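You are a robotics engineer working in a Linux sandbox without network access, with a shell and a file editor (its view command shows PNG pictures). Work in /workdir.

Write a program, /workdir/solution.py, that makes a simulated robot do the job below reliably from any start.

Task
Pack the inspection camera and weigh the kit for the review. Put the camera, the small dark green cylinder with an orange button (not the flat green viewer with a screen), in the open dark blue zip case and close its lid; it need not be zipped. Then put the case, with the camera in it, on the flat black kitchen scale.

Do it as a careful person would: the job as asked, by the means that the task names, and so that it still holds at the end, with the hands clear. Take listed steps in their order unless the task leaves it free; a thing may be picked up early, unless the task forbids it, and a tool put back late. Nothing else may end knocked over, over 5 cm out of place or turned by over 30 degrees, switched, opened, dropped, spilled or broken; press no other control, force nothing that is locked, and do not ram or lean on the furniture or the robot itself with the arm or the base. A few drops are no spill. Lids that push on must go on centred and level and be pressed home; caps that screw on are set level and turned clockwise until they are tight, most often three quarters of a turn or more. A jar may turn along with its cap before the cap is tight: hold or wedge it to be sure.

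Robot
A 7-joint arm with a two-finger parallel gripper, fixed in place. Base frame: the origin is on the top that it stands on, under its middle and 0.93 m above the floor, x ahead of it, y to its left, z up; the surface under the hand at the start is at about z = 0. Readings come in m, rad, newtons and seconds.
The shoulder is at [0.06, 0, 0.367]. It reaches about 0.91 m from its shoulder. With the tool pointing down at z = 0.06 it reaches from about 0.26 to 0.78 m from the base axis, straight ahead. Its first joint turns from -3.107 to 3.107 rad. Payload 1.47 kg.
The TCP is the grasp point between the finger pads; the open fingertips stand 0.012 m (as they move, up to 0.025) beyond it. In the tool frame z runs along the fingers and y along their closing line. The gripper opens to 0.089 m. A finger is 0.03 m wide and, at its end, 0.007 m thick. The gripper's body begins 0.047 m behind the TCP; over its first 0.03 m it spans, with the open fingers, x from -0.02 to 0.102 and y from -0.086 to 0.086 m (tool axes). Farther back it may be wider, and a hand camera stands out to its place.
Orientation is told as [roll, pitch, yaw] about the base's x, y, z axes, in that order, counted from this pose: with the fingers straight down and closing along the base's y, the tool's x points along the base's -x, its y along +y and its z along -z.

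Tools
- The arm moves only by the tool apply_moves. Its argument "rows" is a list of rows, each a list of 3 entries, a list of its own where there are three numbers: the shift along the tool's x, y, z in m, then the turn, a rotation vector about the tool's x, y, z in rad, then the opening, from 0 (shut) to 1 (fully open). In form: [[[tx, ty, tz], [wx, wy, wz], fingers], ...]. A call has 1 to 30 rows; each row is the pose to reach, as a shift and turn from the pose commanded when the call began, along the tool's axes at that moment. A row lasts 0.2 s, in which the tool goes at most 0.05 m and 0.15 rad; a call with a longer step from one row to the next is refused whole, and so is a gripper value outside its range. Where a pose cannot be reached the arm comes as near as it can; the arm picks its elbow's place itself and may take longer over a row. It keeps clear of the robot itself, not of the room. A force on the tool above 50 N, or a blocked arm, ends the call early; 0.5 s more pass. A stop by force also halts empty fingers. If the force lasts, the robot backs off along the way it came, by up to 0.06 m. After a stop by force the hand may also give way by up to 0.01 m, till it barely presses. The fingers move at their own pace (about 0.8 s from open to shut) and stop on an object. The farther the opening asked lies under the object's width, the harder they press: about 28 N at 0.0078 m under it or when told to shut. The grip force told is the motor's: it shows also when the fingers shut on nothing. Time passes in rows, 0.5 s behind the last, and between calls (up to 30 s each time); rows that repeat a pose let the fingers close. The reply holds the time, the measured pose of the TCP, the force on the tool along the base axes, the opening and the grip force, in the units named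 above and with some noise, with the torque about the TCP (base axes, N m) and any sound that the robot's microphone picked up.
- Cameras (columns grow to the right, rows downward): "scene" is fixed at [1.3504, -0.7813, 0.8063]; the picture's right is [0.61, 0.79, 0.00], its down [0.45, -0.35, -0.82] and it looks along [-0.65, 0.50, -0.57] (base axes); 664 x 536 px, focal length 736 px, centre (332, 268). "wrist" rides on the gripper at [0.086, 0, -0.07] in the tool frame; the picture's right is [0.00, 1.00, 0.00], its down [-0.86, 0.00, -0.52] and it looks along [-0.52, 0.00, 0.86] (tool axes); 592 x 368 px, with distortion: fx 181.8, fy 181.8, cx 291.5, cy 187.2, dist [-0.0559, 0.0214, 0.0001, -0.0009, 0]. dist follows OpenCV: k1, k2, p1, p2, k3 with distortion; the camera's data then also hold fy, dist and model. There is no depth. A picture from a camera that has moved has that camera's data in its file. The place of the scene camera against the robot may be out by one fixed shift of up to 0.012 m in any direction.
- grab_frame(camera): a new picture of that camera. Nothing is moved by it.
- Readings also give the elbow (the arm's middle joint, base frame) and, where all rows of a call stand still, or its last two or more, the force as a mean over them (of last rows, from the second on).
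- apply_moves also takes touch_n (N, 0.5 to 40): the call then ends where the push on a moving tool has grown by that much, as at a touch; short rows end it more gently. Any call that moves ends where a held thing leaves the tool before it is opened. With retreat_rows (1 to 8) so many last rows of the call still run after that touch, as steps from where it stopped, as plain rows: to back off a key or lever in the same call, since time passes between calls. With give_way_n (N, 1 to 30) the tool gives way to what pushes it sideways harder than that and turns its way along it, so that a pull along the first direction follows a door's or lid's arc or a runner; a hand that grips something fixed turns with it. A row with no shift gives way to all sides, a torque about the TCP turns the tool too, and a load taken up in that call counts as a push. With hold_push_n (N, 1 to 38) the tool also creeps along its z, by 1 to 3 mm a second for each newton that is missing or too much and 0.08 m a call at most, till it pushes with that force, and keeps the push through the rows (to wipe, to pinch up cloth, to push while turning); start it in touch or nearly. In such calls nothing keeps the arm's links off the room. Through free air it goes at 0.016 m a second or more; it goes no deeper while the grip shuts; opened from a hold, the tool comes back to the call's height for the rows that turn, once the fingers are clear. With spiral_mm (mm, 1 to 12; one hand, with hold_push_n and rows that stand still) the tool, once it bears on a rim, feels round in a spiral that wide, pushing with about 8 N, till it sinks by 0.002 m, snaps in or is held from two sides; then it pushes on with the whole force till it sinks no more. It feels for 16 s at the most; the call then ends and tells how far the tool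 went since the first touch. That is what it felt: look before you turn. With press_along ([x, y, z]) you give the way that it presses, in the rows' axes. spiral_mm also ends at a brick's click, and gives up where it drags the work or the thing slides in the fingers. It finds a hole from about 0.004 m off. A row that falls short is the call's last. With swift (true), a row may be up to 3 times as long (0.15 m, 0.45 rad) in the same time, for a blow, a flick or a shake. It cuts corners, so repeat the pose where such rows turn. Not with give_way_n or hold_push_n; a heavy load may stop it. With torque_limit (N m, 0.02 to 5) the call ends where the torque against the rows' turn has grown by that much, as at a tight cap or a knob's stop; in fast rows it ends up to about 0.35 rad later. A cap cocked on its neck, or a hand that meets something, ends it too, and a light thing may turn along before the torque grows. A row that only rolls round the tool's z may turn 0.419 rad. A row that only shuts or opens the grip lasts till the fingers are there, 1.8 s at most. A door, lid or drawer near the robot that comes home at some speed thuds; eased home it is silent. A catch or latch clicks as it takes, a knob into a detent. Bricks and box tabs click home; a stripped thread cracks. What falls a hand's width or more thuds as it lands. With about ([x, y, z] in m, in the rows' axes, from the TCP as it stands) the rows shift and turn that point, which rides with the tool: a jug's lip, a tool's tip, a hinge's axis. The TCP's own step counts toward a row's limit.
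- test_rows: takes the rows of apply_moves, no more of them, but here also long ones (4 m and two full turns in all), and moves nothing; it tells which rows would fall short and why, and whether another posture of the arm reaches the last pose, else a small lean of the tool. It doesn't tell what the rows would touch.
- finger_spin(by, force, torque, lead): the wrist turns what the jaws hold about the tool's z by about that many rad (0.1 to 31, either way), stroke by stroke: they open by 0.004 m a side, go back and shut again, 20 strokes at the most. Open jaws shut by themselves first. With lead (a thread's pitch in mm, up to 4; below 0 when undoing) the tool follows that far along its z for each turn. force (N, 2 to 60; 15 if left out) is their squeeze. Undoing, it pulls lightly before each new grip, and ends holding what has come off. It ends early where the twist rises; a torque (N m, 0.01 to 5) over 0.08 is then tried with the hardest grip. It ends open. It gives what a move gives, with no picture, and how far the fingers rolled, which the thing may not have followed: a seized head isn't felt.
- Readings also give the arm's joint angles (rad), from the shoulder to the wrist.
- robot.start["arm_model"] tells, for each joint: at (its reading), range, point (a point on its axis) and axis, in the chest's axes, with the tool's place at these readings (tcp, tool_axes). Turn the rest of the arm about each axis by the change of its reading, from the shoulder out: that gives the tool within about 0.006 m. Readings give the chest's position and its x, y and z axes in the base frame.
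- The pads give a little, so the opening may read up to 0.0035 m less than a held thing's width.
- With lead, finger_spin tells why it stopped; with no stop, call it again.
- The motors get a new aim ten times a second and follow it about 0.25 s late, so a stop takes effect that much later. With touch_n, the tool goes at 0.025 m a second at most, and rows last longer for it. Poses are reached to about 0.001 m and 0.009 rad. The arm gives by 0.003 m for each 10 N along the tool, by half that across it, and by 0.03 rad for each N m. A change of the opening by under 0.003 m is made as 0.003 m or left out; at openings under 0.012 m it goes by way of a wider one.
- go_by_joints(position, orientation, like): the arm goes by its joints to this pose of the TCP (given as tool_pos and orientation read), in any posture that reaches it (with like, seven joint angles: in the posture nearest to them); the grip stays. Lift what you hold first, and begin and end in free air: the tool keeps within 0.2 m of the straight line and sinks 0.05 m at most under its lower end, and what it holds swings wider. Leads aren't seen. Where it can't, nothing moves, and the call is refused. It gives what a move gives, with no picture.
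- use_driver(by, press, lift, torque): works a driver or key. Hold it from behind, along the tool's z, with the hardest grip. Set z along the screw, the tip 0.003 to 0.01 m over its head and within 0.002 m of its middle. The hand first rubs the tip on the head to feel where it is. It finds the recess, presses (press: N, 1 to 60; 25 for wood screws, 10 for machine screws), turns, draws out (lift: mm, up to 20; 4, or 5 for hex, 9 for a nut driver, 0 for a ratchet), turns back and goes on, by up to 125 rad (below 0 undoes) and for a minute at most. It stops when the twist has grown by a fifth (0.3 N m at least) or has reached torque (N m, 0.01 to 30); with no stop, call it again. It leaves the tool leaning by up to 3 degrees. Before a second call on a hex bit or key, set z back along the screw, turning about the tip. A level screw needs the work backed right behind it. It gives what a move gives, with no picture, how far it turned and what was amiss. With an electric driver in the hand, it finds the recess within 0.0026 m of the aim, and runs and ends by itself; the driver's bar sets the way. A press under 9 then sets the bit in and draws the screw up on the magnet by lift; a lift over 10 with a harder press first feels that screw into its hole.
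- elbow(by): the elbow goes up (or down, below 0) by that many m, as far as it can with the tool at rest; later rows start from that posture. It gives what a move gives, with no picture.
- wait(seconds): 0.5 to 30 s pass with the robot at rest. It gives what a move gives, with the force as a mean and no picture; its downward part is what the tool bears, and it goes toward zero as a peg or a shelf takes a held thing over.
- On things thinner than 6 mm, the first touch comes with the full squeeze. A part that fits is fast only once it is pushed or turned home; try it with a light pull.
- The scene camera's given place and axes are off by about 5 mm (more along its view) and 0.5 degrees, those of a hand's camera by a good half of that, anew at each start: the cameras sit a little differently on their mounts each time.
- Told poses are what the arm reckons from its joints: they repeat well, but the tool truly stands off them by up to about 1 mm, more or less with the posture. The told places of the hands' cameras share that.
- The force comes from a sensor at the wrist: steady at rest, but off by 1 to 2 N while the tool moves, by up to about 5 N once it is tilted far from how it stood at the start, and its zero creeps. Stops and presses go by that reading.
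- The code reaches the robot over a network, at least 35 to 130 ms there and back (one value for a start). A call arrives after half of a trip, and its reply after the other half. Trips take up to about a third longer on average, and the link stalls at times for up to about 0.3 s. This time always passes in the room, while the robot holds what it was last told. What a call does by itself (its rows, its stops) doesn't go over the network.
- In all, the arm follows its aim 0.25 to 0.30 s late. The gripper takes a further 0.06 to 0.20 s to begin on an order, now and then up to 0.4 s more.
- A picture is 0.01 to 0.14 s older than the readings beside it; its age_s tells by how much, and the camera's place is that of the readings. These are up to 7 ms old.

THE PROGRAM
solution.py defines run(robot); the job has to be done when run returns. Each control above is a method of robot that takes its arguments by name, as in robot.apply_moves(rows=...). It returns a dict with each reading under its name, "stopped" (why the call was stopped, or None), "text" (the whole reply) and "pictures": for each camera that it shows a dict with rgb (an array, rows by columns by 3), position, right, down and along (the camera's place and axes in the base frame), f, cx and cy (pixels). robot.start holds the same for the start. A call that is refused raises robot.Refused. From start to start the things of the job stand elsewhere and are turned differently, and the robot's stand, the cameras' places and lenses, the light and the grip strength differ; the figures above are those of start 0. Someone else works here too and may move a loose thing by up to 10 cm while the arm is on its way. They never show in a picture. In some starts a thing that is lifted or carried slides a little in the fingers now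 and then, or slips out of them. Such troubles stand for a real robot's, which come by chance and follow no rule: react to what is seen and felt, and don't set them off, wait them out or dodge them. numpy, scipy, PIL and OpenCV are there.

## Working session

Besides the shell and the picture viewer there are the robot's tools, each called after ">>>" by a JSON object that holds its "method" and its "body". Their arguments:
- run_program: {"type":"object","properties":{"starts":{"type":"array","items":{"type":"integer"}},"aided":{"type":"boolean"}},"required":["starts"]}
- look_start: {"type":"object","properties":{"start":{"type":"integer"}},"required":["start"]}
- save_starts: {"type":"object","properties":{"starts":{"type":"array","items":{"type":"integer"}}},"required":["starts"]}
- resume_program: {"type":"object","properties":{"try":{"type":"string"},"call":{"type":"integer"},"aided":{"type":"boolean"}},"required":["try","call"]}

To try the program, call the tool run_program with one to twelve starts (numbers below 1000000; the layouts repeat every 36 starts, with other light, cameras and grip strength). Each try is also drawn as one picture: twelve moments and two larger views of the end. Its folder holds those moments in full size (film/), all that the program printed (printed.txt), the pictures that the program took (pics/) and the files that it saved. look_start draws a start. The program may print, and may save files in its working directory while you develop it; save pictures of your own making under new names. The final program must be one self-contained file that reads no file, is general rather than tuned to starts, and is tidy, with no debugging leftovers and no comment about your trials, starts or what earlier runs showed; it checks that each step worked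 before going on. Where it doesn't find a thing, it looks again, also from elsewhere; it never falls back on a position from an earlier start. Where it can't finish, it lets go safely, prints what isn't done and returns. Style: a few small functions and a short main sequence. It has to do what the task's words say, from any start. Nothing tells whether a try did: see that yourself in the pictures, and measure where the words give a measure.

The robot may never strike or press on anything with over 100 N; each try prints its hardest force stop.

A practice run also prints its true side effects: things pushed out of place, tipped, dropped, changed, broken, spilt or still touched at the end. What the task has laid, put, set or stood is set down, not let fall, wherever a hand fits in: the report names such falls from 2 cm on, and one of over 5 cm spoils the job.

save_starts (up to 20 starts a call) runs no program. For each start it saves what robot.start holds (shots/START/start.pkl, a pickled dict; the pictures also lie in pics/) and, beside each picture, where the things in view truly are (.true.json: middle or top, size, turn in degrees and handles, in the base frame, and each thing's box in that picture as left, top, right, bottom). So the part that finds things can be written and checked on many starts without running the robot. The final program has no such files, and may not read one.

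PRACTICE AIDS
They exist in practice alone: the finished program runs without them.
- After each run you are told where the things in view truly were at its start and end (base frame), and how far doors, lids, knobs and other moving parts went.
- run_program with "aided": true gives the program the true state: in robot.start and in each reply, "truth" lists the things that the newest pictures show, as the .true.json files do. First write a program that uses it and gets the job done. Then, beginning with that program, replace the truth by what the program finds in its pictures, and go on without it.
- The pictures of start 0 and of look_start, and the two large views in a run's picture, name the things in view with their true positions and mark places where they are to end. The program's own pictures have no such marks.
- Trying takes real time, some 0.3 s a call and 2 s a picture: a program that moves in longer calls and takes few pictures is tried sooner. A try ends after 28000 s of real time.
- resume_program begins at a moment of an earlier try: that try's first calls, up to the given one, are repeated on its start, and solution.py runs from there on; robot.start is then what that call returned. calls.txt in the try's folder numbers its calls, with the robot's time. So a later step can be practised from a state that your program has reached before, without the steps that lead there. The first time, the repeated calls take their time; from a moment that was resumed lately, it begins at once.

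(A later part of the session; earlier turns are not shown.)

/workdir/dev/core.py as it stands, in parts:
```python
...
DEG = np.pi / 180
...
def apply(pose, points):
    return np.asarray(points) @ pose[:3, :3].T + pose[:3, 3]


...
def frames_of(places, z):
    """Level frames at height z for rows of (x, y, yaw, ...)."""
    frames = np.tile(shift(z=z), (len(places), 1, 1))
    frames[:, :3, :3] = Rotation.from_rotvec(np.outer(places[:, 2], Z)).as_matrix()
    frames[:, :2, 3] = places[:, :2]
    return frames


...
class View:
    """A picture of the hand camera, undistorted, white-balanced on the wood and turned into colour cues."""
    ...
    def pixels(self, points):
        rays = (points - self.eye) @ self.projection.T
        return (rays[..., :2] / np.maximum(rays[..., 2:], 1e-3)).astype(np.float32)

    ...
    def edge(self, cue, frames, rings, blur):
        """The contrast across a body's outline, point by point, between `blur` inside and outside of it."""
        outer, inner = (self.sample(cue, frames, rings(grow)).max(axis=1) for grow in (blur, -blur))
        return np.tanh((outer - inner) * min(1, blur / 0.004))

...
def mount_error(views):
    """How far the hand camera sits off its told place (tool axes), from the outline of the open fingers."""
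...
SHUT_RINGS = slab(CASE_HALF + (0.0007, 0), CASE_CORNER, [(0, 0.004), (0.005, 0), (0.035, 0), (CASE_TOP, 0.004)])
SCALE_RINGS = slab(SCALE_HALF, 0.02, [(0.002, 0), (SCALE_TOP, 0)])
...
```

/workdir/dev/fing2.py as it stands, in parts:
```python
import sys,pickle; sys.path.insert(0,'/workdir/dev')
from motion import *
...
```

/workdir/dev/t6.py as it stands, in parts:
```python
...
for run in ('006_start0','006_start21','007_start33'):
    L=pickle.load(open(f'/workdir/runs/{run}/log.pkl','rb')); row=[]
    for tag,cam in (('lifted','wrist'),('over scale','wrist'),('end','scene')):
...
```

```bash
cd /workdir; cat > dev/pr.sh <<'E'
#!/bin/bash
sed -e "s/ q \[[^]]*\]//; s/[][(),']//g; s/  */ /g; s/_model//; s/stopped in row/STOP/" runs/$1/full.txt | grep -vE "${2:-travel|plan_look}" | cut -c1-${3:-210}
E
dev/pr.sh 008_start42
```

```text
0.8 survey/look_at/jaws 0.3665 -0.3019 0.3088 0. 0. 0. F 0.1 0.1 0.0 open 0.0888 
 PIC 0 survey/look_at camera 0.36 0.093 0.013 -37.0 p case 0.669 -0.029 0.01 -140.0 se lid 0.725 0.019 0.052 115.0 scale 0.648 -0.343 0.009 129.0
 PIC 1 survey/look_at camera 0.36 0.093 0.013 -37.0 p case 0.669 -0.029 0.01 -140.0 se lid 0.725 0.019 0.052 115.0 scale 0.648 -0.343 0.009 129.0
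 PIC 2 survey/look_at camera 0.36 0.093 0.013 -37.0 p case 0.669 -0.029 0.01 -140.0 se lid 0.725 0.019 0.052 115.0 scale 0.648 -0.343 0.009 129.0
 PIC 3 survey/look_at camera 0.36 0.093 0.013 -37.0 p case 0.669 -0.029 0.01 -140.0 se lid 0.725 0.019 0.052 115.0 scale 0.648 -0.343 0.009 129.0
 SEARCH scale scale 0.6464 -0.3445 129.5 z0.0 c=0.88 col=0.89 seen=2.81 | next scale 0.7068 -0.0171 40.4 z0.0 c=0.65 col=0.64 seen=2.83 1.4s
 SEARCH open_case open_case 0.6681 -0.0305 219.8 115.4 z0.0 c=0.97 col=0.99 seen=1.98 | next open_case 0.7153 -0.0361 308.5 133.1 z0.0 c=0.62 col=0.92 seen=1.85 4.9s
 NOTE scale 0.6464 -0.3445 129.5 z0.0 c=0.88 col=0.89 seen=2.81
 NOTE open_case 0.6681 -0.0305 219.8 115.4 z0.0 c=0.97 col=0.99 seen=1.98
 SEARCH sleeve None | next 0.0s
 SEARCH camera camera 0.3553 0.0978 -36.5 z0.0 c=0.90 col=1.00 seen=1.00 | next camera 0.3066 0.0123 130.9 z0.0 c=0.56 col=0.39 seen=1.00 0.5s
 NOTE camera 0.3553 0.0978 -36.5 z0.0 c=0.90 col=1.00 seen=1.00
 PLAN plan_drop cost 0.00 best 0.00 tilt 0 0
34.9 pack/pick_camera/jaws 0.5949 0.0725 0.1908 -0. 0.53 2.62 F 0.1 -0.2 0.1 open 0.0481 
 PLAN plan_pick cost -0.00 best -0.00 tilt 0 0
 PIC 4 pack/pick_camera/approach/still_there camera 0.36 0.093 0.013 -37.0 p case 0.669 -0.029 0.01 -140.0 se lid 0.725 0.019 0.052 115.0 scale 0.648 -0.343 0.009 129.0
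 FIT camera 0.3513 0.0988 -37.1 z0.0 c=0.83 col=1.00 seen=1.00
 NOTE camera 0.3513 0.0988 -37.1 z0.0 c=0.83 col=1.00 seen=1.00
40.0 pack/pick_camera/move 0.351 0.0989 0.0709 -0. -0. 2.49 F 0.0 0.1 0.0 open 0.0481 
42.2 pack/pick_camera/move 0.3521 0.0984 0.0314 -0. 0. 2.49 F -0.1 -0.1 -0.2 open 0.0481 
43.6 pack/pick_camera/take/jaws 0.3522 0.0985 0.0314 -0. 0. 2.49 F -0.1 -0.1 0.0 open 0.0 
44.8 pack/pick_camera/take/jaws 0.3522 0.0985 0.0314 -0. 0. 2.49 F 0.0 0.0 0.1 open 0.0199 
Trouble: the fingers did not get hold of the thing.
46.4 _run_module_as_main/_run_code/recover/move 0.351 0.0984 0.0708 -0. 0. 2.49 F 0.1 -0.2 -0.3 open 0.0199 
48.0 survey/look_at/jaws 0.3511 0.0984 0.0707 -0. 0. 2.49 F 0.1 -0.3 -0.1 open 0.0888 
 PIC 5 survey/look_at camera 0.384 0.182 0.013 16.0 p case 0.669 -0.029 0.01 -140.0 se lid 0.725 0.019 0.052 115.0 scale 0.648 -0.343 0.009 129.0
 PIC 6 survey/look_at camera 0.384 0.182 0.013 16.0 p case 0.669 -0.029 0.01 -140.0 se lid 0.725 0.019 0.052 115.0 scale 0.648 -0.343 0.009 129.0
 PIC 7 survey/look_at camera 0.384 0.182 0.013 16.0 p case 0.669 -0.029 0.01 -140.0 se lid 0.725 0.019 0.052 115.0 scale 0.648 -0.343 0.009 129.0
 PIC 8 survey/look_at camera 0.384 0.182 0.013 16.0 p case 0.669 -0.029 0.01 -140.0 se lid 0.725 0.019 0.052 115.0 scale 0.648 -0.343 0.009 129.0
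 SEARCH scale scale 0.6479 -0.3447 128.8 z0.0 c=0.91 col=0.86 seen=3.40 | next scale 0.7018 0.0035 137.3 z0.0 c=0.65 col=0.64 seen=3.21 1.9s
 SEARCH open_case open_case 0.6703 -0.0305 220.5 113.8 z0.0 c=0.96 col=0.99 seen=2.06 | next open_case 0.752 0.0675 61.2 82. z0.0 c=0.70 col=0.86 seen=0.72 6.2s
 NOTE scale 0.6479 -0.3447 128.8 z0.0 c=0.91 col=0.86 seen=3.40
 NOTE open_case 0.6703 -0.0305 220.5 113.8 z0.0 c=0.96 col=0.99 seen=2.06
 SEARCH sleeve None | next 0.0s
 SEARCH camera camera 0.3806 0.1875 138.8 z0.0 c=0.85 col=1.00 seen=3.00 | next camera 0.308 0.0113 133.4 z0.0 c=0.59 col=0.62 seen=1.00 0.5s
 NOTE camera 0.3806 0.1875 -41.2 z0.0 c=0.85 col=1.00 seen=3.00
 PLAN plan_drop cost 0.00 best 0.00 tilt 0 0
74.8 pack/pick_camera/jaws 0.5428 -0.1031 0.19 0.01 0.52 -2.61 F 0.1 -0.2 0.1 open 0.0481 
 PLAN plan_pick cost -0.00 best -0.00 tilt 0 0
 PIC 9 pack/pick_camera/approach/still_there camera 0.384 0.182 0.013 16.0 p case 0.669 -0.029 0.01 -140.0 se lid 0.725 0.019 0.052 115.0 scale 0.648 -0.343 0.009 129.0
 FIT camera 0.3754 0.1883 -41.2 z0.0 c=0.85 col=1.00 seen=1.00
 NOTE camera 0.3754 0.1883 -41.2 z0.0 c=0.85 col=1.00 seen=1.00
82.1 pack/pick_camera/move 0.3752 0.1885 0.0709 0. -0. 2.43 F 0.0 0.1 0.0 open 0.0481 
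84.3 pack/pick_camera/move 0.376 0.1886 0.0309 0. -0. 2.43 F -0.1 0.3 -0.2 open 0.0481 
85.5 pack/pick_camera/take/jaws 0.3759 0.1885 0.0308 0. -0. 2.42 F 0.0 -0.2 0.2 open 0.026 
87.1 pack/pick_camera/move 0.3747 0.1873 0.1111 -0.01 0. 2.43 F 0.1 0.1 -0.9 open 0.026 
 PLAN plan_drop cost 0.00 best 0.00 tilt 0 0
 PIC 10 pack/approach/still_there camera 0.662 -0.026 0.096 143.0 p case 0.669 -0.029 0.01 -140.0 se lid 0.725 0.019 0.052 115.0 scale 0.648 -0.343 0.009 129.0
 FIT open_case 0.6661 -0.0272 220.1 113.8 z0.0 c=0.89 col=0.97 seen=0.38
96.7 _run_code/pack/move 0.6685 -0.0323 0.1155 0. 0. -0.87 F 0.4 0.1 -0.7 open 0.026 
101.5 pack/lower/move 0.6672 -0.033 0.0373 0. -0. -0.86 F -0.2 -0.5 0.4 open 0.026 STOP 22: TOUCH; the commanded pose now lies on the rows lin 
102.5 pack/let_go/jaws 0.6671 -0.0329 0.0372 0. -0. -0.86 F -0.1 -0.1 -0.2 open 0.0399 
104.2 pack/let_go/move 0.6667 -0.0325 0.0766 0. -0. -0.86 F 0.2 -0.2 -0.4 open 0.0399 
105.1 pack/let_go/move 0.6673 -0.0324 0.1074 -0. -0. -0.86 F 0.2 0.0 -0.4 open 0.0399 
 PIC 11 pack/still_there camera 0.661 -0.026 0.016 56.0 p case 0.669 -0.029 0.01 -140.0 se lid 0.725 0.019 0.052 115.0 scale 0.648 -0.343 0.009 129.0
 FIT open_case 0.6671 -0.0277 220.5 113.8 z0.0 c=0.91 col=0.86 seen=0.46
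 NOTE open_case 0.6671 -0.0277 220.5 113.8 z0.0 c=0.91 col=0.86 seen=0.46
 PIC 12 pack camera 0.661 -0.026 0.016 56.0 p case 0.669 -0.029 0.01 -140.0 se lid 0.725 0.019 0.052 115.0 scale 0.648 -0.343 0.009 129.0
 SEARCH sleeve None | next sleeve 0.668 -0.0333 129.9 z0.005 c=0.68 col=1.00 seen=1.00 0.1s
Trouble: the camera is not to be seen in the tray.
106.8 _run_module_as_main/_run_code/recover/move 0.6671 -0.0326 0.1471 -0. -0. -0.86 F 0.0 0.2 -0.4 open 0.0399 
108.2 survey/look_at/jaws 0.6673 -0.0325 0.147 -0. -0. -0.86 F 0.2 0.1 -0.2 open 0.0888 
 PIC 13 survey/look_at camera 0.661 -0.026 0.016 56.0 p case 0.669 -0.029 0.01 -140.0 se lid 0.725 0.019 0.052 115.0 scale 0.648 -0.343 0.009 129.0
 PIC 14 survey/look_at camera 0.661 -0.026 0.016 56.0 p case 0.669 -0.029 0.01 -140.0 se lid 0.725 0.019 0.052 115.0 scale 0.648 -0.343 0.009 129.0
 PIC 15 survey/look_at camera 0.661 -0.026 0.016 56.0 p case 0.669 -0.029 0.01 -140.0 se lid 0.725 0.019 0.052 115.0 scale 0.648 -0.343 0.009 129.0
 PIC 16 survey/look_at camera 0.661 -0.026 0.016 56.0 p case 0.669 -0.029 0.01 -140.0 se lid 0.725 0.019 0.052 115.0 scale 0.648 -0.343 0.009 129.0
 SEARCH scale scale 0.647 -0.3456 128.6 z0.0 c=0.90 col=0.74 seen=3.73 | next scale 0.7048 0.0011 312.3 z0.0 c=0.62 col=0.65 seen=2.90 2.1s
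 SEARCH open_case open_case 0.6686 -0.0309 220.1 115.4 z0.0 c=0.97 col=0.89 seen=2.01 | next open_case 0.6763 0.0163 124.5 119.6 z0.0 c=0.59 col=0.89 seen=1.92 4.9s
 NOTE scale 0.647 -0.3456 128.6 z0.0 c=0.90 col=0.74 seen=3.73
 NOTE open_case 0.6686 -0.0309 220.1 115.4 z0.0 c=0.97 col=0.89 seen=2.01
 SEARCH sleeve sleeve 0.6659 -0.0314 131.1 z0.005 c=0.69 col=1.00 seen=3.00 | next 0.2s
 PLAN plan_push cost 1.78 best 1.78 tilt 0 0.0888
 PIC 17 close_lid/approach/still_there camera 0.661 -0.026 0.016 56.0 p case 0.669 -0.029 0.01 -140.0 se lid 0.725 0.019 0.052 115.0 scale 0.648 -0.343 0.009 129.0
 FIT open_case 0.6671 -0.0279 220.1 115.4 z0.0 c=0.93 col=0.87 seen=0.67
 NOTE open_case 0.6671 -0.0279 220.1 115.4 z0.0 c=0.93 col=0.87 seen=0.67
139.1 _run_code/close_lid/jaws 0.715 0.0076 0.1236 0. -0. -0.87 F 0.2 0.0 -0.2 open 0.0888 
146.0 _run_code/close_lid/move 0.6381 -0.0523 0.0784 0. -0. -0.88 F 0.1 0.1 -0.3 open 0.0888 
147.4 _run_code/close_lid/move 0.6303 -0.0591 0.0637 0. 0.01 -0.87 F 0.4 0.1 -0.3 open 0.0888 
150.7 _run_code/close_lid/move 0.6277 -0.0613 0.0509 0. -0. -0.86 F -0.6 -0.5 1.0 open 0.0888 STOP 14: TOUCH; the commanded pose now lies on the rows lin heard: thud
151.8 _run_code/close_lid/move 0.6273 -0.0614 0.1002 -0. -0.01 -0.87 F 0.4 0.1 -0.2 open 0.0888 
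152.6 check_case/look_at/jaws 0.6273 -0.0616 0.1 -0. -0.01 -0.87 F 0.3 0.0 -0.4 open 0.0888 
 PIC 18 check_case/look_at camera 0.659 -0.028 0.016 -143.0 p case 0.667 -0.031 0.01 -140.0 se lid 0.667 -0.031 0.033 0.0 scale 0.648 -0.343 0.009 129.0
 PIC 19 check_case/look_at camera 0.659 -0.028 0.016 -143.0 p case 0.667 -0.031 0.01 -140.0 se lid 0.667 -0.031 0.033 0.0 scale 0.648 -0.343 0.009 129.0
 SEARCH open_case open_case 0.6704 -0.0276 39.4 2.9 z0.0 c=0.92 col=0.98 seen=0.56 | next 3.5s
 SEARCH shut_case shut_case 0.6702 -0.0281 38.9 z0 c=0.92 col=0.98 seen=1.08 | next shut_case 0.6485 -0.002 39.5 z0 c=0.60 col=0.79 seen=1.08 0.2s
 SEARCH shut_case shut_case 0.6737 -0.0297 39.7 z0.018 c=0.81 col=0.87 seen=1.00 | next shut_case 0.6527 -0.0051 39.8 z0.018 c=0.58 col=0.75 seen=1.02 0.2s
 SEARCH scale scale 0.6474 -0.3441 128.9 z0.0 c=0.85 col=0.89 seen=1.54 | next 0.2s
 NOTE shut_case 0.6702 -0.0281 218.9 z0 c=0.92 col=0.98 seen=1.08
 NOTE scale 0.6474 -0.3441 128.9 z0.0 c=0.85 col=0.89 seen=1.54
 PLAN plan_carry cost 0.57 best 0.57 tilt 0 -0.01 0.0 90
 PIC 20 weigh/grip_case/approach/still_there camera 0.659 -0.028 0.016 -143.0 p case 0.667 -0.031 0.01 -140.0 se lid 0.667 -0.031 0.033 0.0 scale 0.648 -0.343 0.009 129.0
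 FIT shut_case 0.665 -0.0281 219.4 z0 c=0.91 col=0.95 seen=1.00
 NOTE shut_case 0.665 -0.0281 219.4 z0 c=0.91 col=0.95 seen=1.00
175.1 weigh/grip_case/move 0.6649 -0.0285 0.0644 0. 0. -0.89 F 0.1 -0.1 -0.2 open 0.0888 
178.1 weigh/grip_case/move 0.665 -0.028 0.0198 0. 0. -0.88 F 0.4 0.1 -0.4 open 0.0888 
179.6 weigh/grip_case/take/jaws 0.664 -0.0275 0.0203 0. 0. -0.88 F 0.3 0.1 0.2 open 0.0827 
181.2 _run_code/weigh/move 0.6654 -0.0281 0.0696 -0.01 -0. -0.88 F 0.2 0.3 -1.4 open 0.0827 
185.4 _run_code/weigh/move 0.6535 -0.3515 0.0683 0. 0. -0.89 F 0.6 0.3 -1.5 open 0.0827 
 PIC 21 weigh/still_there camera 0.648 -0.351 0.064 -108.0 p case 0.656 -0.354 0.058 -141.0 se lid 0.656 -0.354 0.081 0.0 scale 0.648 -0.343 0.009 129.0
 FIT scale 0.6484 -0.3431 129.1 z0.0 c=0.80 col=0.72 seen=0.31
188.0 weigh/lower/move 0.654 -0.3524 0.0382 0. 0. -0.89 F 0.4 0.0 -0.1 open 0.0827 STOP 10: TOUCH; the commanded pose now lies on the rows lin 
189.0 weigh/let_go/jaws 0.654 -0.3525 0.0382 0. 0. -0.89 F 0.3 0.0 -0.3 open 0.0888 
190.4 weigh/let_go/move 0.6536 -0.3524 0.0784 0. 0. -0.89 F 0.2 0.0 -0.7 open 0.0888 
192.0 weigh/let_go/move 0.6532 -0.3518 0.1069 0. 0. -0.89 F 0.4 0.2 -0.1 open 0.0888 
193.6 check_case/look_at/jaws 0.6541 -0.3523 0.1079 0. 0. -0.89 F 0.3 -0.2 -0.1 open 0.0888 
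 PIC 22 check_case/look_at camera 0.649 -0.352 0.034 45.0 p case 0.656 -0.355 0.028 -141.0 se lid 0.656 -0.355 0.051 0.0 scale 0.648 -0.343 0.009 129.0
 PIC 23 check_case/look_at camera 0.649 -0.352 0.034 45.0 p case 0.656 -0.355 0.028 -141.0 se lid 0.656 -0.355 0.051 0.0 scale 0.648 -0.343 0.009 129.0
 SEARCH open_case open_case 0.6593 -0.3508 39.5 29.4 z0.0 c=0.72 col=0.97 seen=0.88 | next open_case 0.6857 -0.3138 38.8 71.1 z0.0 c=0.75 col=0.74 seen=0.99 3.0s
 SEARCH shut_case None | next shut_case 0.6691 -0.3538 38.8 z0 c=0.47 col=0.96 seen=2.00 0.2s
 SEARCH shut_case None | next shut_case 0.6566 -0.3553 38.7 z0.018 c=0.66 col=0.95 seen=2.00 0.2s
 SEARCH scale scale 0.6483 -0.3439 128.6 z0.0 c=0.81 col=0.79 seen=2.00 | next 0.3s
Trouble: the shut case or the scale is not to be seen.
208.8 _run_module_as_main/_run_code/recover/move 0.5562 -0.292 0.261 -0. 0.26 2.62 F 0.6 0.1 -0.1 open 0.0888 
CRASH Traceback most recent call last:
 File "solution.py" line 859 in run
 try: _runR; printmount np.roundR.job.mount*10001
 ~~~~^^^
 File "solution.py" line 807 in run
 job.work
 ~~~~~~~~^^
 File "solution.py" line 783 in work
 self.survey
 ~~~~~~~~~~~^^
 File "solution.py" line 676 in survey
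 spots = self.spotsname for name in "camera" "scale" "case" "case"self.packed:
 ~~~~~~~~~~~~~~~~~~~~~~~~~~~~~~~~~~~~~~~~~~~~~~~~~~~~~~~~~~~~~~~~~~^^^^^^^^^^^^^^
TypeError: slice indices must be integers or None or have an __index__ method
```

```bash
cd /workdir; dev/pr.sh 008_start46 "plan_look|look_at|NOTE" 170 | sed -e 's/ scale 0.662.*//' | head -70
```

```text
 SEARCH scale scale 0.6607 -0.4412 225.8 z0.0 c=0.92 col=0.96 seen=1.56 | next 1.6s
 SEARCH open_case open_case 0.7039 -0.0652 222.9 116.2 z0.0 c=0.97 col=1.00 seen=2.09 | next open_case 0.7486 -0.0666 316.2 122.9 z0.0 c=0.57 col=0.98 seen=2.00 4.6s
 SEARCH sleeve None | next 0.0s
 SEARCH camera camera 0.3908 0.0619 142.9 z0.0 c=0.88 col=1.00 seen=1.05 | next camera 0.3459 -0.0197 107.3 z0.0 c=0.56 col=0.66 seen=1.12 0.5s
 PLAN plan_drop cost 0.00 best 0.00 tilt 0 0
36.2 pack/pick_camera/jaws 0.5942 0.0719 0.1909 -0. 0.52 2.62 F -0.1 0.3 0.2 open 0.0476 
 PLAN plan_pick cost -0.00 best -0.00 tilt 0 0
37.2 pack/pick_camera/approach/travel/move 0.5947 0.0721 0.1992 -0. 0.52 2.62 F -0.4 -0.2 0.5 open 0.0476 
39.1 pack/pick_camera/approach/travel 0.3903 0.0618 0.2002 -0. 0. 2.5 F 0.0 0.2 -0.2 open 0.0476 
40.4 pack/pick_camera/approach/travel/move 0.3909 0.0619 0.111 -0. -0. 2.49 F 0.0 0.3 -0.3 open 0.0476 
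 PIC 4 pack/pick_camera/approach/still_there camera 0.395 0.058 0.013 -37.0 p case 0.705 -0.064 0.01 -137.0 se lid 0.758 -0.014 0.052 115.5
 FIT camera 0.387 0.0646 142.9 z0.0 c=0.84 col=1.00 seen=1.00
41.7 pack/pick_camera/move 0.3873 0.0646 0.071 0.01 0. 2.49 F 0.2 -0.1 0.4 open 0.0476 
44.1 pack/pick_camera/move 0.3867 0.0641 0.0305 0. -0. 2.49 F 0.0 0.1 -0.1 open 0.0476 
45.8 pack/pick_camera/take/jaws 0.3867 0.0641 0.0306 0. 0. 2.49 F 0.0 0.2 -0.1 open 0.0261 
47.4 pack/pick_camera/move 0.3868 0.0646 0.1115 -0. 0. 2.5 F -0.2 0.3 -0.3 open 0.0261 
 PLAN plan_drop cost 0.00 best 0.00 tilt 0 0
48.5 pack/approach/travel/move 0.3868 0.0647 0.1345 0. -0. 2.5 F 0.1 0.0 -0.4 open 0.0261 
50.3 pack/approach/travel/move 0.4414 0.035 0.1347 -0. -0. -3.08 F -0.4 0.3 0.0 open 0.0 STOP 7: the held thing left the tool; the commanded pose is 
Trouble: the thing slipped out of the fingers.
51.9 _run_module_as_main/_run_code/recover/move 0.4411 0.0346 0.1751 -0. 0. -3.09 F -0.2 0.2 -0.3 open 0.0 
 SEARCH scale scale 0.6614 -0.4418 225.8 z0.0 c=0.91 col=0.93 seen=1.08 | next scale 0.7391 -0.0332 132.1 z0.0 c=0.52 col=0.66 seen=2.15 1.6s
 SEARCH open_case open_case 0.7036 -0.0658 222.9 116.9 z0.0 c=0.96 col=0.99 seen=1.42 | next open_case 0.7661 -0.0078 42.2 178.4 z0.0 c=0.70 col=0.97 seen=1.44 6.1s
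 SEARCH sleeve None | next 0.0s
 SEARCH camera camera 0.4252 0.045 -7.9 z0.0 c=0.91 col=1.00 seen=1.00 | next camera 0.3466 -0.0475 58.6 z0.0 c=0.60 col=0.94 seen=3.00 0.8s
 PLAN plan_drop cost 0.00 best 0.00 tilt 0 0
81.9 pack/pick_camera/jaws 0.6316 0.0607 0.1903 0. 0.52 2.1 F -0.2 0.3 0.2 open 0.0484 
 PLAN plan_pick cost -0.00 best -0.00 tilt 0 0
82.9 pack/pick_camera/approach/travel/move 0.6167 0.0598 0.2002 -0. 0.52 2.1 F -0.3 0.5 -0.2 open 0.0484 
85.4 pack/pick_camera/approach/travel 0.4249 0.0447 0.2 0. 0. 3. F 0.1 0.2 -0.2 open 0.0484 
86.6 pack/pick_camera/approach/travel/move 0.4249 0.0455 0.111 -0. -0. 3.01 F -0.1 0.5 0.0 open 0.0484 
 PIC 9 pack/pick_camera/approach/still_there camera 0.431 0.044 0.013 -8.0 p case 0.705 -0.064 0.01 -137.0 se lid 0.758 -0.014 0.052 115.5
 FIT camera 0.4197 0.0458 172.1 z0.0 c=0.85 col=1.00 seen=1.00
87.7 pack/pick_camera/move 0.42 0.0463 0.0709 0. 0. 3. F 0.0 0.4 0.2 open 0.0484 
89.9 pack/pick_camera/move 0.4196 0.046 0.0307 -0. 0. 3.01 F -0.1 0.4 0.1 open 0.0484 
91.1 pack/pick_camera/take/jaws 0.4196 0.046 0.0308 -0. 0. 3.01 F -0.2 0.3 0.1 open 0.0261 
92.7 pack/pick_camera/move 0.4196 0.0451 0.1114 0. -0. 3. F 0.1 0.4 -0.5 open 0.0261 
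 PLAN plan_drop cost 0.00 best 0.00 tilt 0 0
93.7 pack/approach/travel/move 0.42 0.0451 0.135 0. -0. 3. F -0.2 0.7 -0.2 open 0.0261 
99.2 pack/approach/travel/move 0.6177 -0.0592 0.1346 0. -0. -0.82 F -0.3 0.1 -0.1 open 0.0261 
100.7 pack/approach/travel/move 0.7017 -0.0675 0.1167 0. 0. -0.82 F 0.1 0.4 -0.1 open 0.0261 
 PIC 10 pack/approach/still_there camera 0.694 -0.059 0.094 134.0 p case 0.705 -0.064 0.01 -137.0 se lid 0.758 -0.014 0.052 115.5
 FIT open_case 0.7018 -0.0623 223.4 116.9 z0.0 c=0.90 col=0.95 seen=0.38
101.6 _run_code/pack/move 0.7011 -0.0673 0.1146 -0. 0. -0.82 F 0.0 0.3 -0.3 open 0.0261 
106.3 pack/lower/move 0.7011 -0.0681 0.0412 -0.01 0. -0.82 F -0.1 0.1 0.3 open 0.0261 STOP 21: TOUCH; the commanded pose now lies on the rows lin 
107.5 pack/let_go/jaws 0.701 -0.0681 0.0412 0. 0. -0.82 F 0.0 0.3 0.0 open 0.04 
109.2 pack/let_go/move 0.7014 -0.0689 0.0811 0. 0. -0.82 F -0.3 0.3 0.0 open 0.04 
110.1 pack/let_go/move 0.7011 -0.0689 0.1115 0. 0. -0.82 F 0.2 0.2 0.2 open 0.04 
 PIC 11 pack/still_there camera 0.694 -0.061 0.016 67.0 p case 0.705 -0.064 0.01 -137.0 se lid 0.758 -0.014 0.052 115.5
 FIT open_case 0.7026 -0.063 223.4 116.9 z0.0 c=0.91 col=0.87 seen=0.47
 PIC 12 pack camera 0.694 -0.061 0.016 67.0 p case 0.705 -0.064 0.01 -137.0 se lid 0.758 -0.014 0.052 115.5
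 SEARCH sleeve sleeve 0.7006 -0.0676 131.6 z0.005 c=0.68 col=1.00 seen=1.00 | next 0.1s
 PLAN plan_push cost 2.47 best 2.47 tilt 15 0.0888
112.1 close_lid/approach/travel/move 0.6165 -0.0597 0.1987 0. 0. -0.82 F -0.4 0.7 0.1 open 0.04 
113.4 close_lid/approach/travel 0.6196 -0.0142 0.2004 0. -0.26 -0.81 F -0.6 0.1 0.3 open 0.04 
115.0 close_lid/approach/travel/move 0.7478 -0.017 0.1202 0. -0.26 -0.81 F -0.3 0.5 0.5 open 0.04 
 PIC 13 close_lid/approach/still_there camera 0.694 -0.061 0.016 65.0 p case 0.705 -0.064 0.01 -137.0 se lid 0.758 -0.014 0.052 115.5
 FIT open_case 0.7036 -0.065 223.4 116.9 z0.0 c=0.91 col=0.88 seen=0.51
116.5 _run_code/close_lid/jaws 0.7475 -0.0169 0.12 0. -0.26 -0.81 F 0.0 0.4 0.3 open 0.0884 
123.5 _run_code/close_lid/move 0.6764 -0.086 0.0826 0. -0.26 -0.82 F -0.3 0.2 0.5 open 0.0884 
125.1 _run_code/close_lid/move 0.667 -0.0957 0.066 0. -0.26 -0.81 F -0.2 0.6 0.4 open 0.0884 
128.3 _run_code/close_lid/move 0.6636 -0.0982 0.0542 0.01 -0.26 -0.82 F -0.4 -0.7 3.0 open 0.0887 STOP 13: TOUCH; the commanded pose now lies on the rows lin heard: thud
129.4 _run_code/close_lid/move 0.6629 -0.0981 0.1035 0. -0.26 -0.81 F -0.1 0.5 0.3 open 0.0884 
 SEARCH open_case open_case 0.7003 -0.0696 223.6 6.3 z0.0 c=0.92 col=0.97 seen=0.52 | next open_case 0.7444 -0.0249 45.9 121.3 z0.0 c=0.54 col=0.66 seen=0.69 3.8s
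 SEARCH shut_case shut_case 0.7028 -0.0669 43.3 z0 c=0.92 col=0.95 seen=1.00 | next 0.2s
 SEARCH shut_case shut_case 0.7042 -0.0725 44. z0.018 c=0.81 col=0.87 seen=1.00 | next shut_case 0.7411 -0.0642 137.5 z0.018 c=0.38 col=0.51 seen=1.00 0.2s
 SEARCH scale scale 0.6616 -0.4416 225.6 z0.0 c=0.89 col=0.90 seen=1.23 | next 0.3s
 PLAN plan_carry cost 5.48 best 0.66 tilt 30 -0.02 0.014 60
157.8 weigh/grip_case/approach/travel/move 0.5458 -0.2932 0.1994 -0. 0.52 2.09 F -0.5 0.5 -0.2 open 0.0884 
159.1 weigh/grip_case/approach/travel 0.6191 -0.0361 0.2002 0. 0.52 2.33 F -0.5 0.6 0.3 open 0.0884 
```

View /workdir/runs/008_start46/film.png

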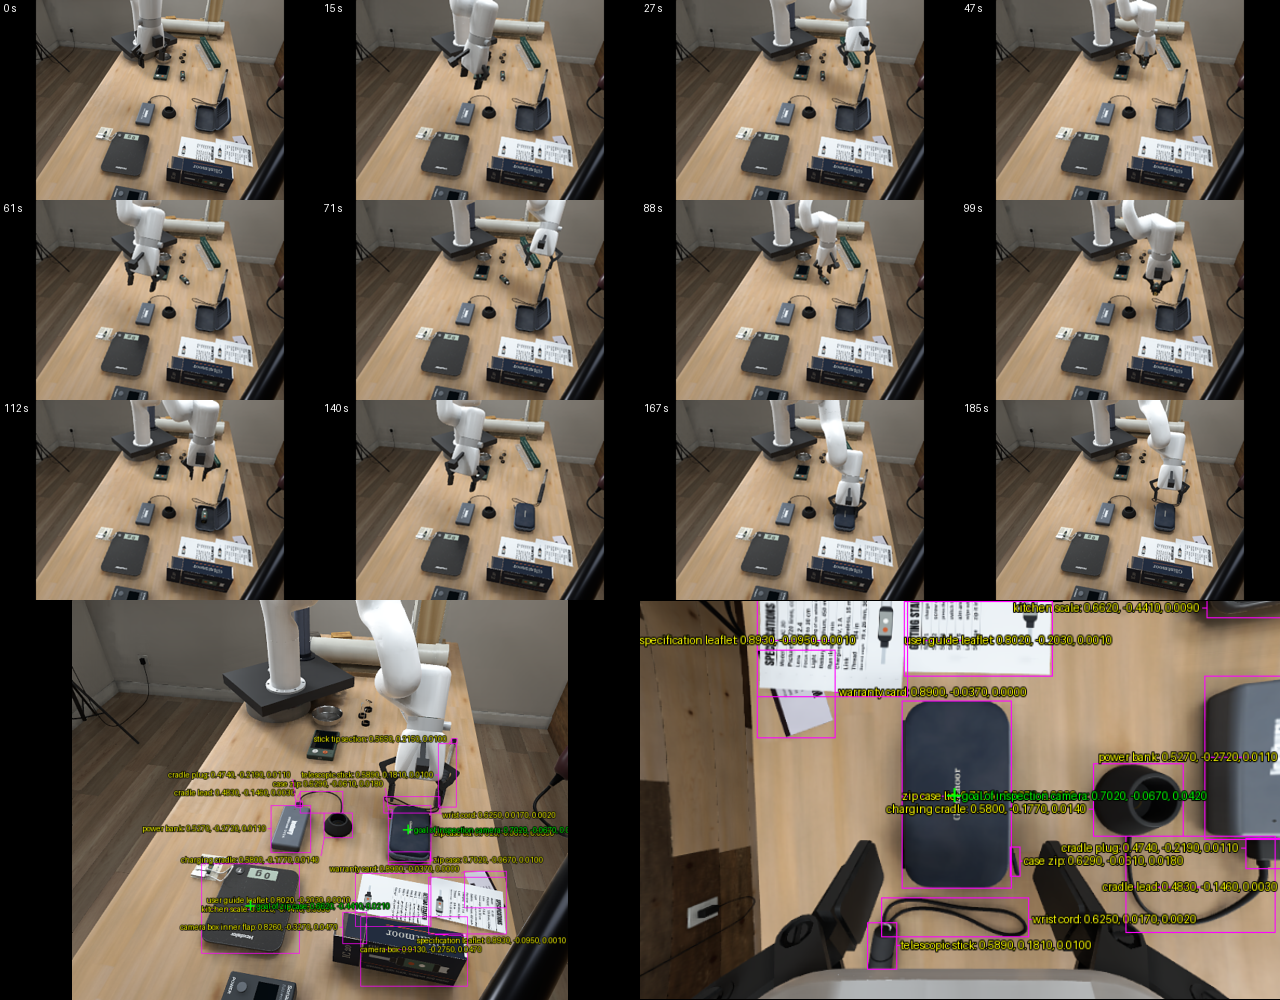

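```bash
cd /workdir; dev/pr.sh 008_start46 "plan_look|look_at|NOTE" 170 | sed -e 's/ scale 0.662.*//' | tail -n +71 | head -18; cat > dev/data.py <<'E'
import sys,pickle,glob; sys.path.insert(0,'/workdir/dev')
from core import *
np.set_printoptions(suppress=True,precision=2,linewidth=200)
def load(run):
    L=[l for l in pickle.load(open(f'/workdir/runs/{run}/log.pkl','rb')) if l['cam']=='wrist']
    S=[l for l in L if l['opening']>0.087][:4]
    m=mount_error([View(l['pic'],l['pose'],l['opening'],None) for l in S])
    for l in L: l['mount']=m; l['run']=run
    return L
def mk(l): return View(l['pic'],l['pose'],l['opening'],l.get('held'),l['mount'])
def tp(l,n):
    x=l['known'][n]; return np.array([*x['centre'][:2],x['yaw']*DEG])
def draw(v,items,S=1.5):
    im=(np.clip(v.rgb[...,::-1],0,1)**0.8*255).astype('u1'); im[np.isnan(v.cues['warm'])]//=2; im[np.isnan(v.cues['warm']),0]+=100
    im=cv2.resize(im,None,fx=S,fy=S,interpolation=cv2.INTER_CUBIC)
    for cue,F,R in items:
        e=v.edge(cue,F[None],R,0.004)[0]
        for ring in (v.pixels(apply(F,R(0)))+.5)*S:
            for p,q in zip(np.clip(ring,-9999,9999),e): cv2.circle(im,tuple(p.astype(int)),2,(255,255,255) if np.isnan(q) else (0,int(255*max(q,0)),int(255*(1-max(q,0)))),-1)
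    return im
E
cat > dev/t7.py <<'E'
from data import *
out=[]
for run,k in (('008_start46',-1),('008_start42',21),('008_start42',22),('008_start42',23)):
    l=load(run)[k]; v=mk(l); it=[('warm',frames_of(tp(l,'kitchen scale')[None],0)[0],SCALE_RINGS)]
    if k>21: it.append(('warm',frames_of(tp(l,'zip case')[None],0.018)[0],SHUT_RINGS))
    out.append(draw(v,it))
cv2.imwrite('a.png',np.vstack([np.hstack(out[:2]),np.hstack(out[2:])]))
E
cd dev; python t7.py
```

```text
160.7 weigh/grip_case/approach/travel/move 0.678 -0.0397 0.0778 0. 0.53 2.33 F 0.2 0.7 0.6 open 0.0884 
 PIC 16 weigh/grip_case/approach/still_there camera 0.691 -0.065 0.016 50.0 p case 0.702 -0.068 0.01 -136.0 se lid 0.702 -0.068 0.033 -0.0
 FIT shut_case 0.7011 -0.0677 223.5 z0 c=0.92 col=0.95 seen=0.98
161.8 weigh/grip_case/move 0.6789 -0.0446 0.0635 0. 0.52 2.33 F -0.7 0.4 0.0 open 0.0884 
164.8 weigh/grip_case/move 0.6955 -0.0616 0.0251 -0. 0.52 2.33 F -0.2 0.5 0.1 open 0.0884 
167.0 weigh/grip_case/take/jaws 0.6957 -0.0617 0.0261 -0.01 0.52 2.33 F -0.3 0.7 0.3 open 0.0832 
168.7 _run_code/weigh/move 0.6952 -0.0619 0.0745 0. 0.52 2.33 F -0.4 0.4 -1.2 open 0.0832 
173.3 _run_code/weigh/move 0.6789 -0.4393 0.0751 0. 0.52 -2.87 F -0.1 0.9 -1.2 open 0.0829 
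 PIC 17 weigh/still_there camera 0.679 -0.445 0.065 58.0 p case 0.687 -0.437 0.058 -75.0 se lid 0.687 -0.436 0.082 0.1
 FIT scale 0.6706 -0.4369 234.3 z0.0 c=0.53 col=0.23 seen=0.06
 SEARCH scale None | next scale 0.7954 -0.5203 246.2 z0.0 c=0.30 col=0.35 seen=0.54 0.1s
Trouble: the scale is no longer where it was.
177.8 _run_code/recover/put_back/move 0.6934 -0.0626 0.0763 0. 0.52 2.34 F -0.2 0.4 -1.1 open 0.0829 
181.4 recover/put_back/lower/move 0.6955 -0.0614 0.0268 -0.01 0.53 2.32 F -0.3 0.4 -0.5 open 0.0829 STOP 15: TOUCH; the commanded pose now lies on the rows lin 
182.6 recover/put_back/let_go/jaws 0.6956 -0.0612 0.0269 -0.01 0.53 2.32 F -0.3 0.6 0.3 open 0.0887 
184.2 recover/put_back/let_go/move 0.6813 -0.0466 0.0615 -0.01 0.53 2.32 F -0.5 0.8 0.2 open 0.0887 
185.0 recover/put_back/let_go/move 0.6707 -0.0364 0.0865 -0.01 0.53 2.32 F -0.3 0.1 -0.1 open 0.0887 
CRASH Traceback most recent call last:
```

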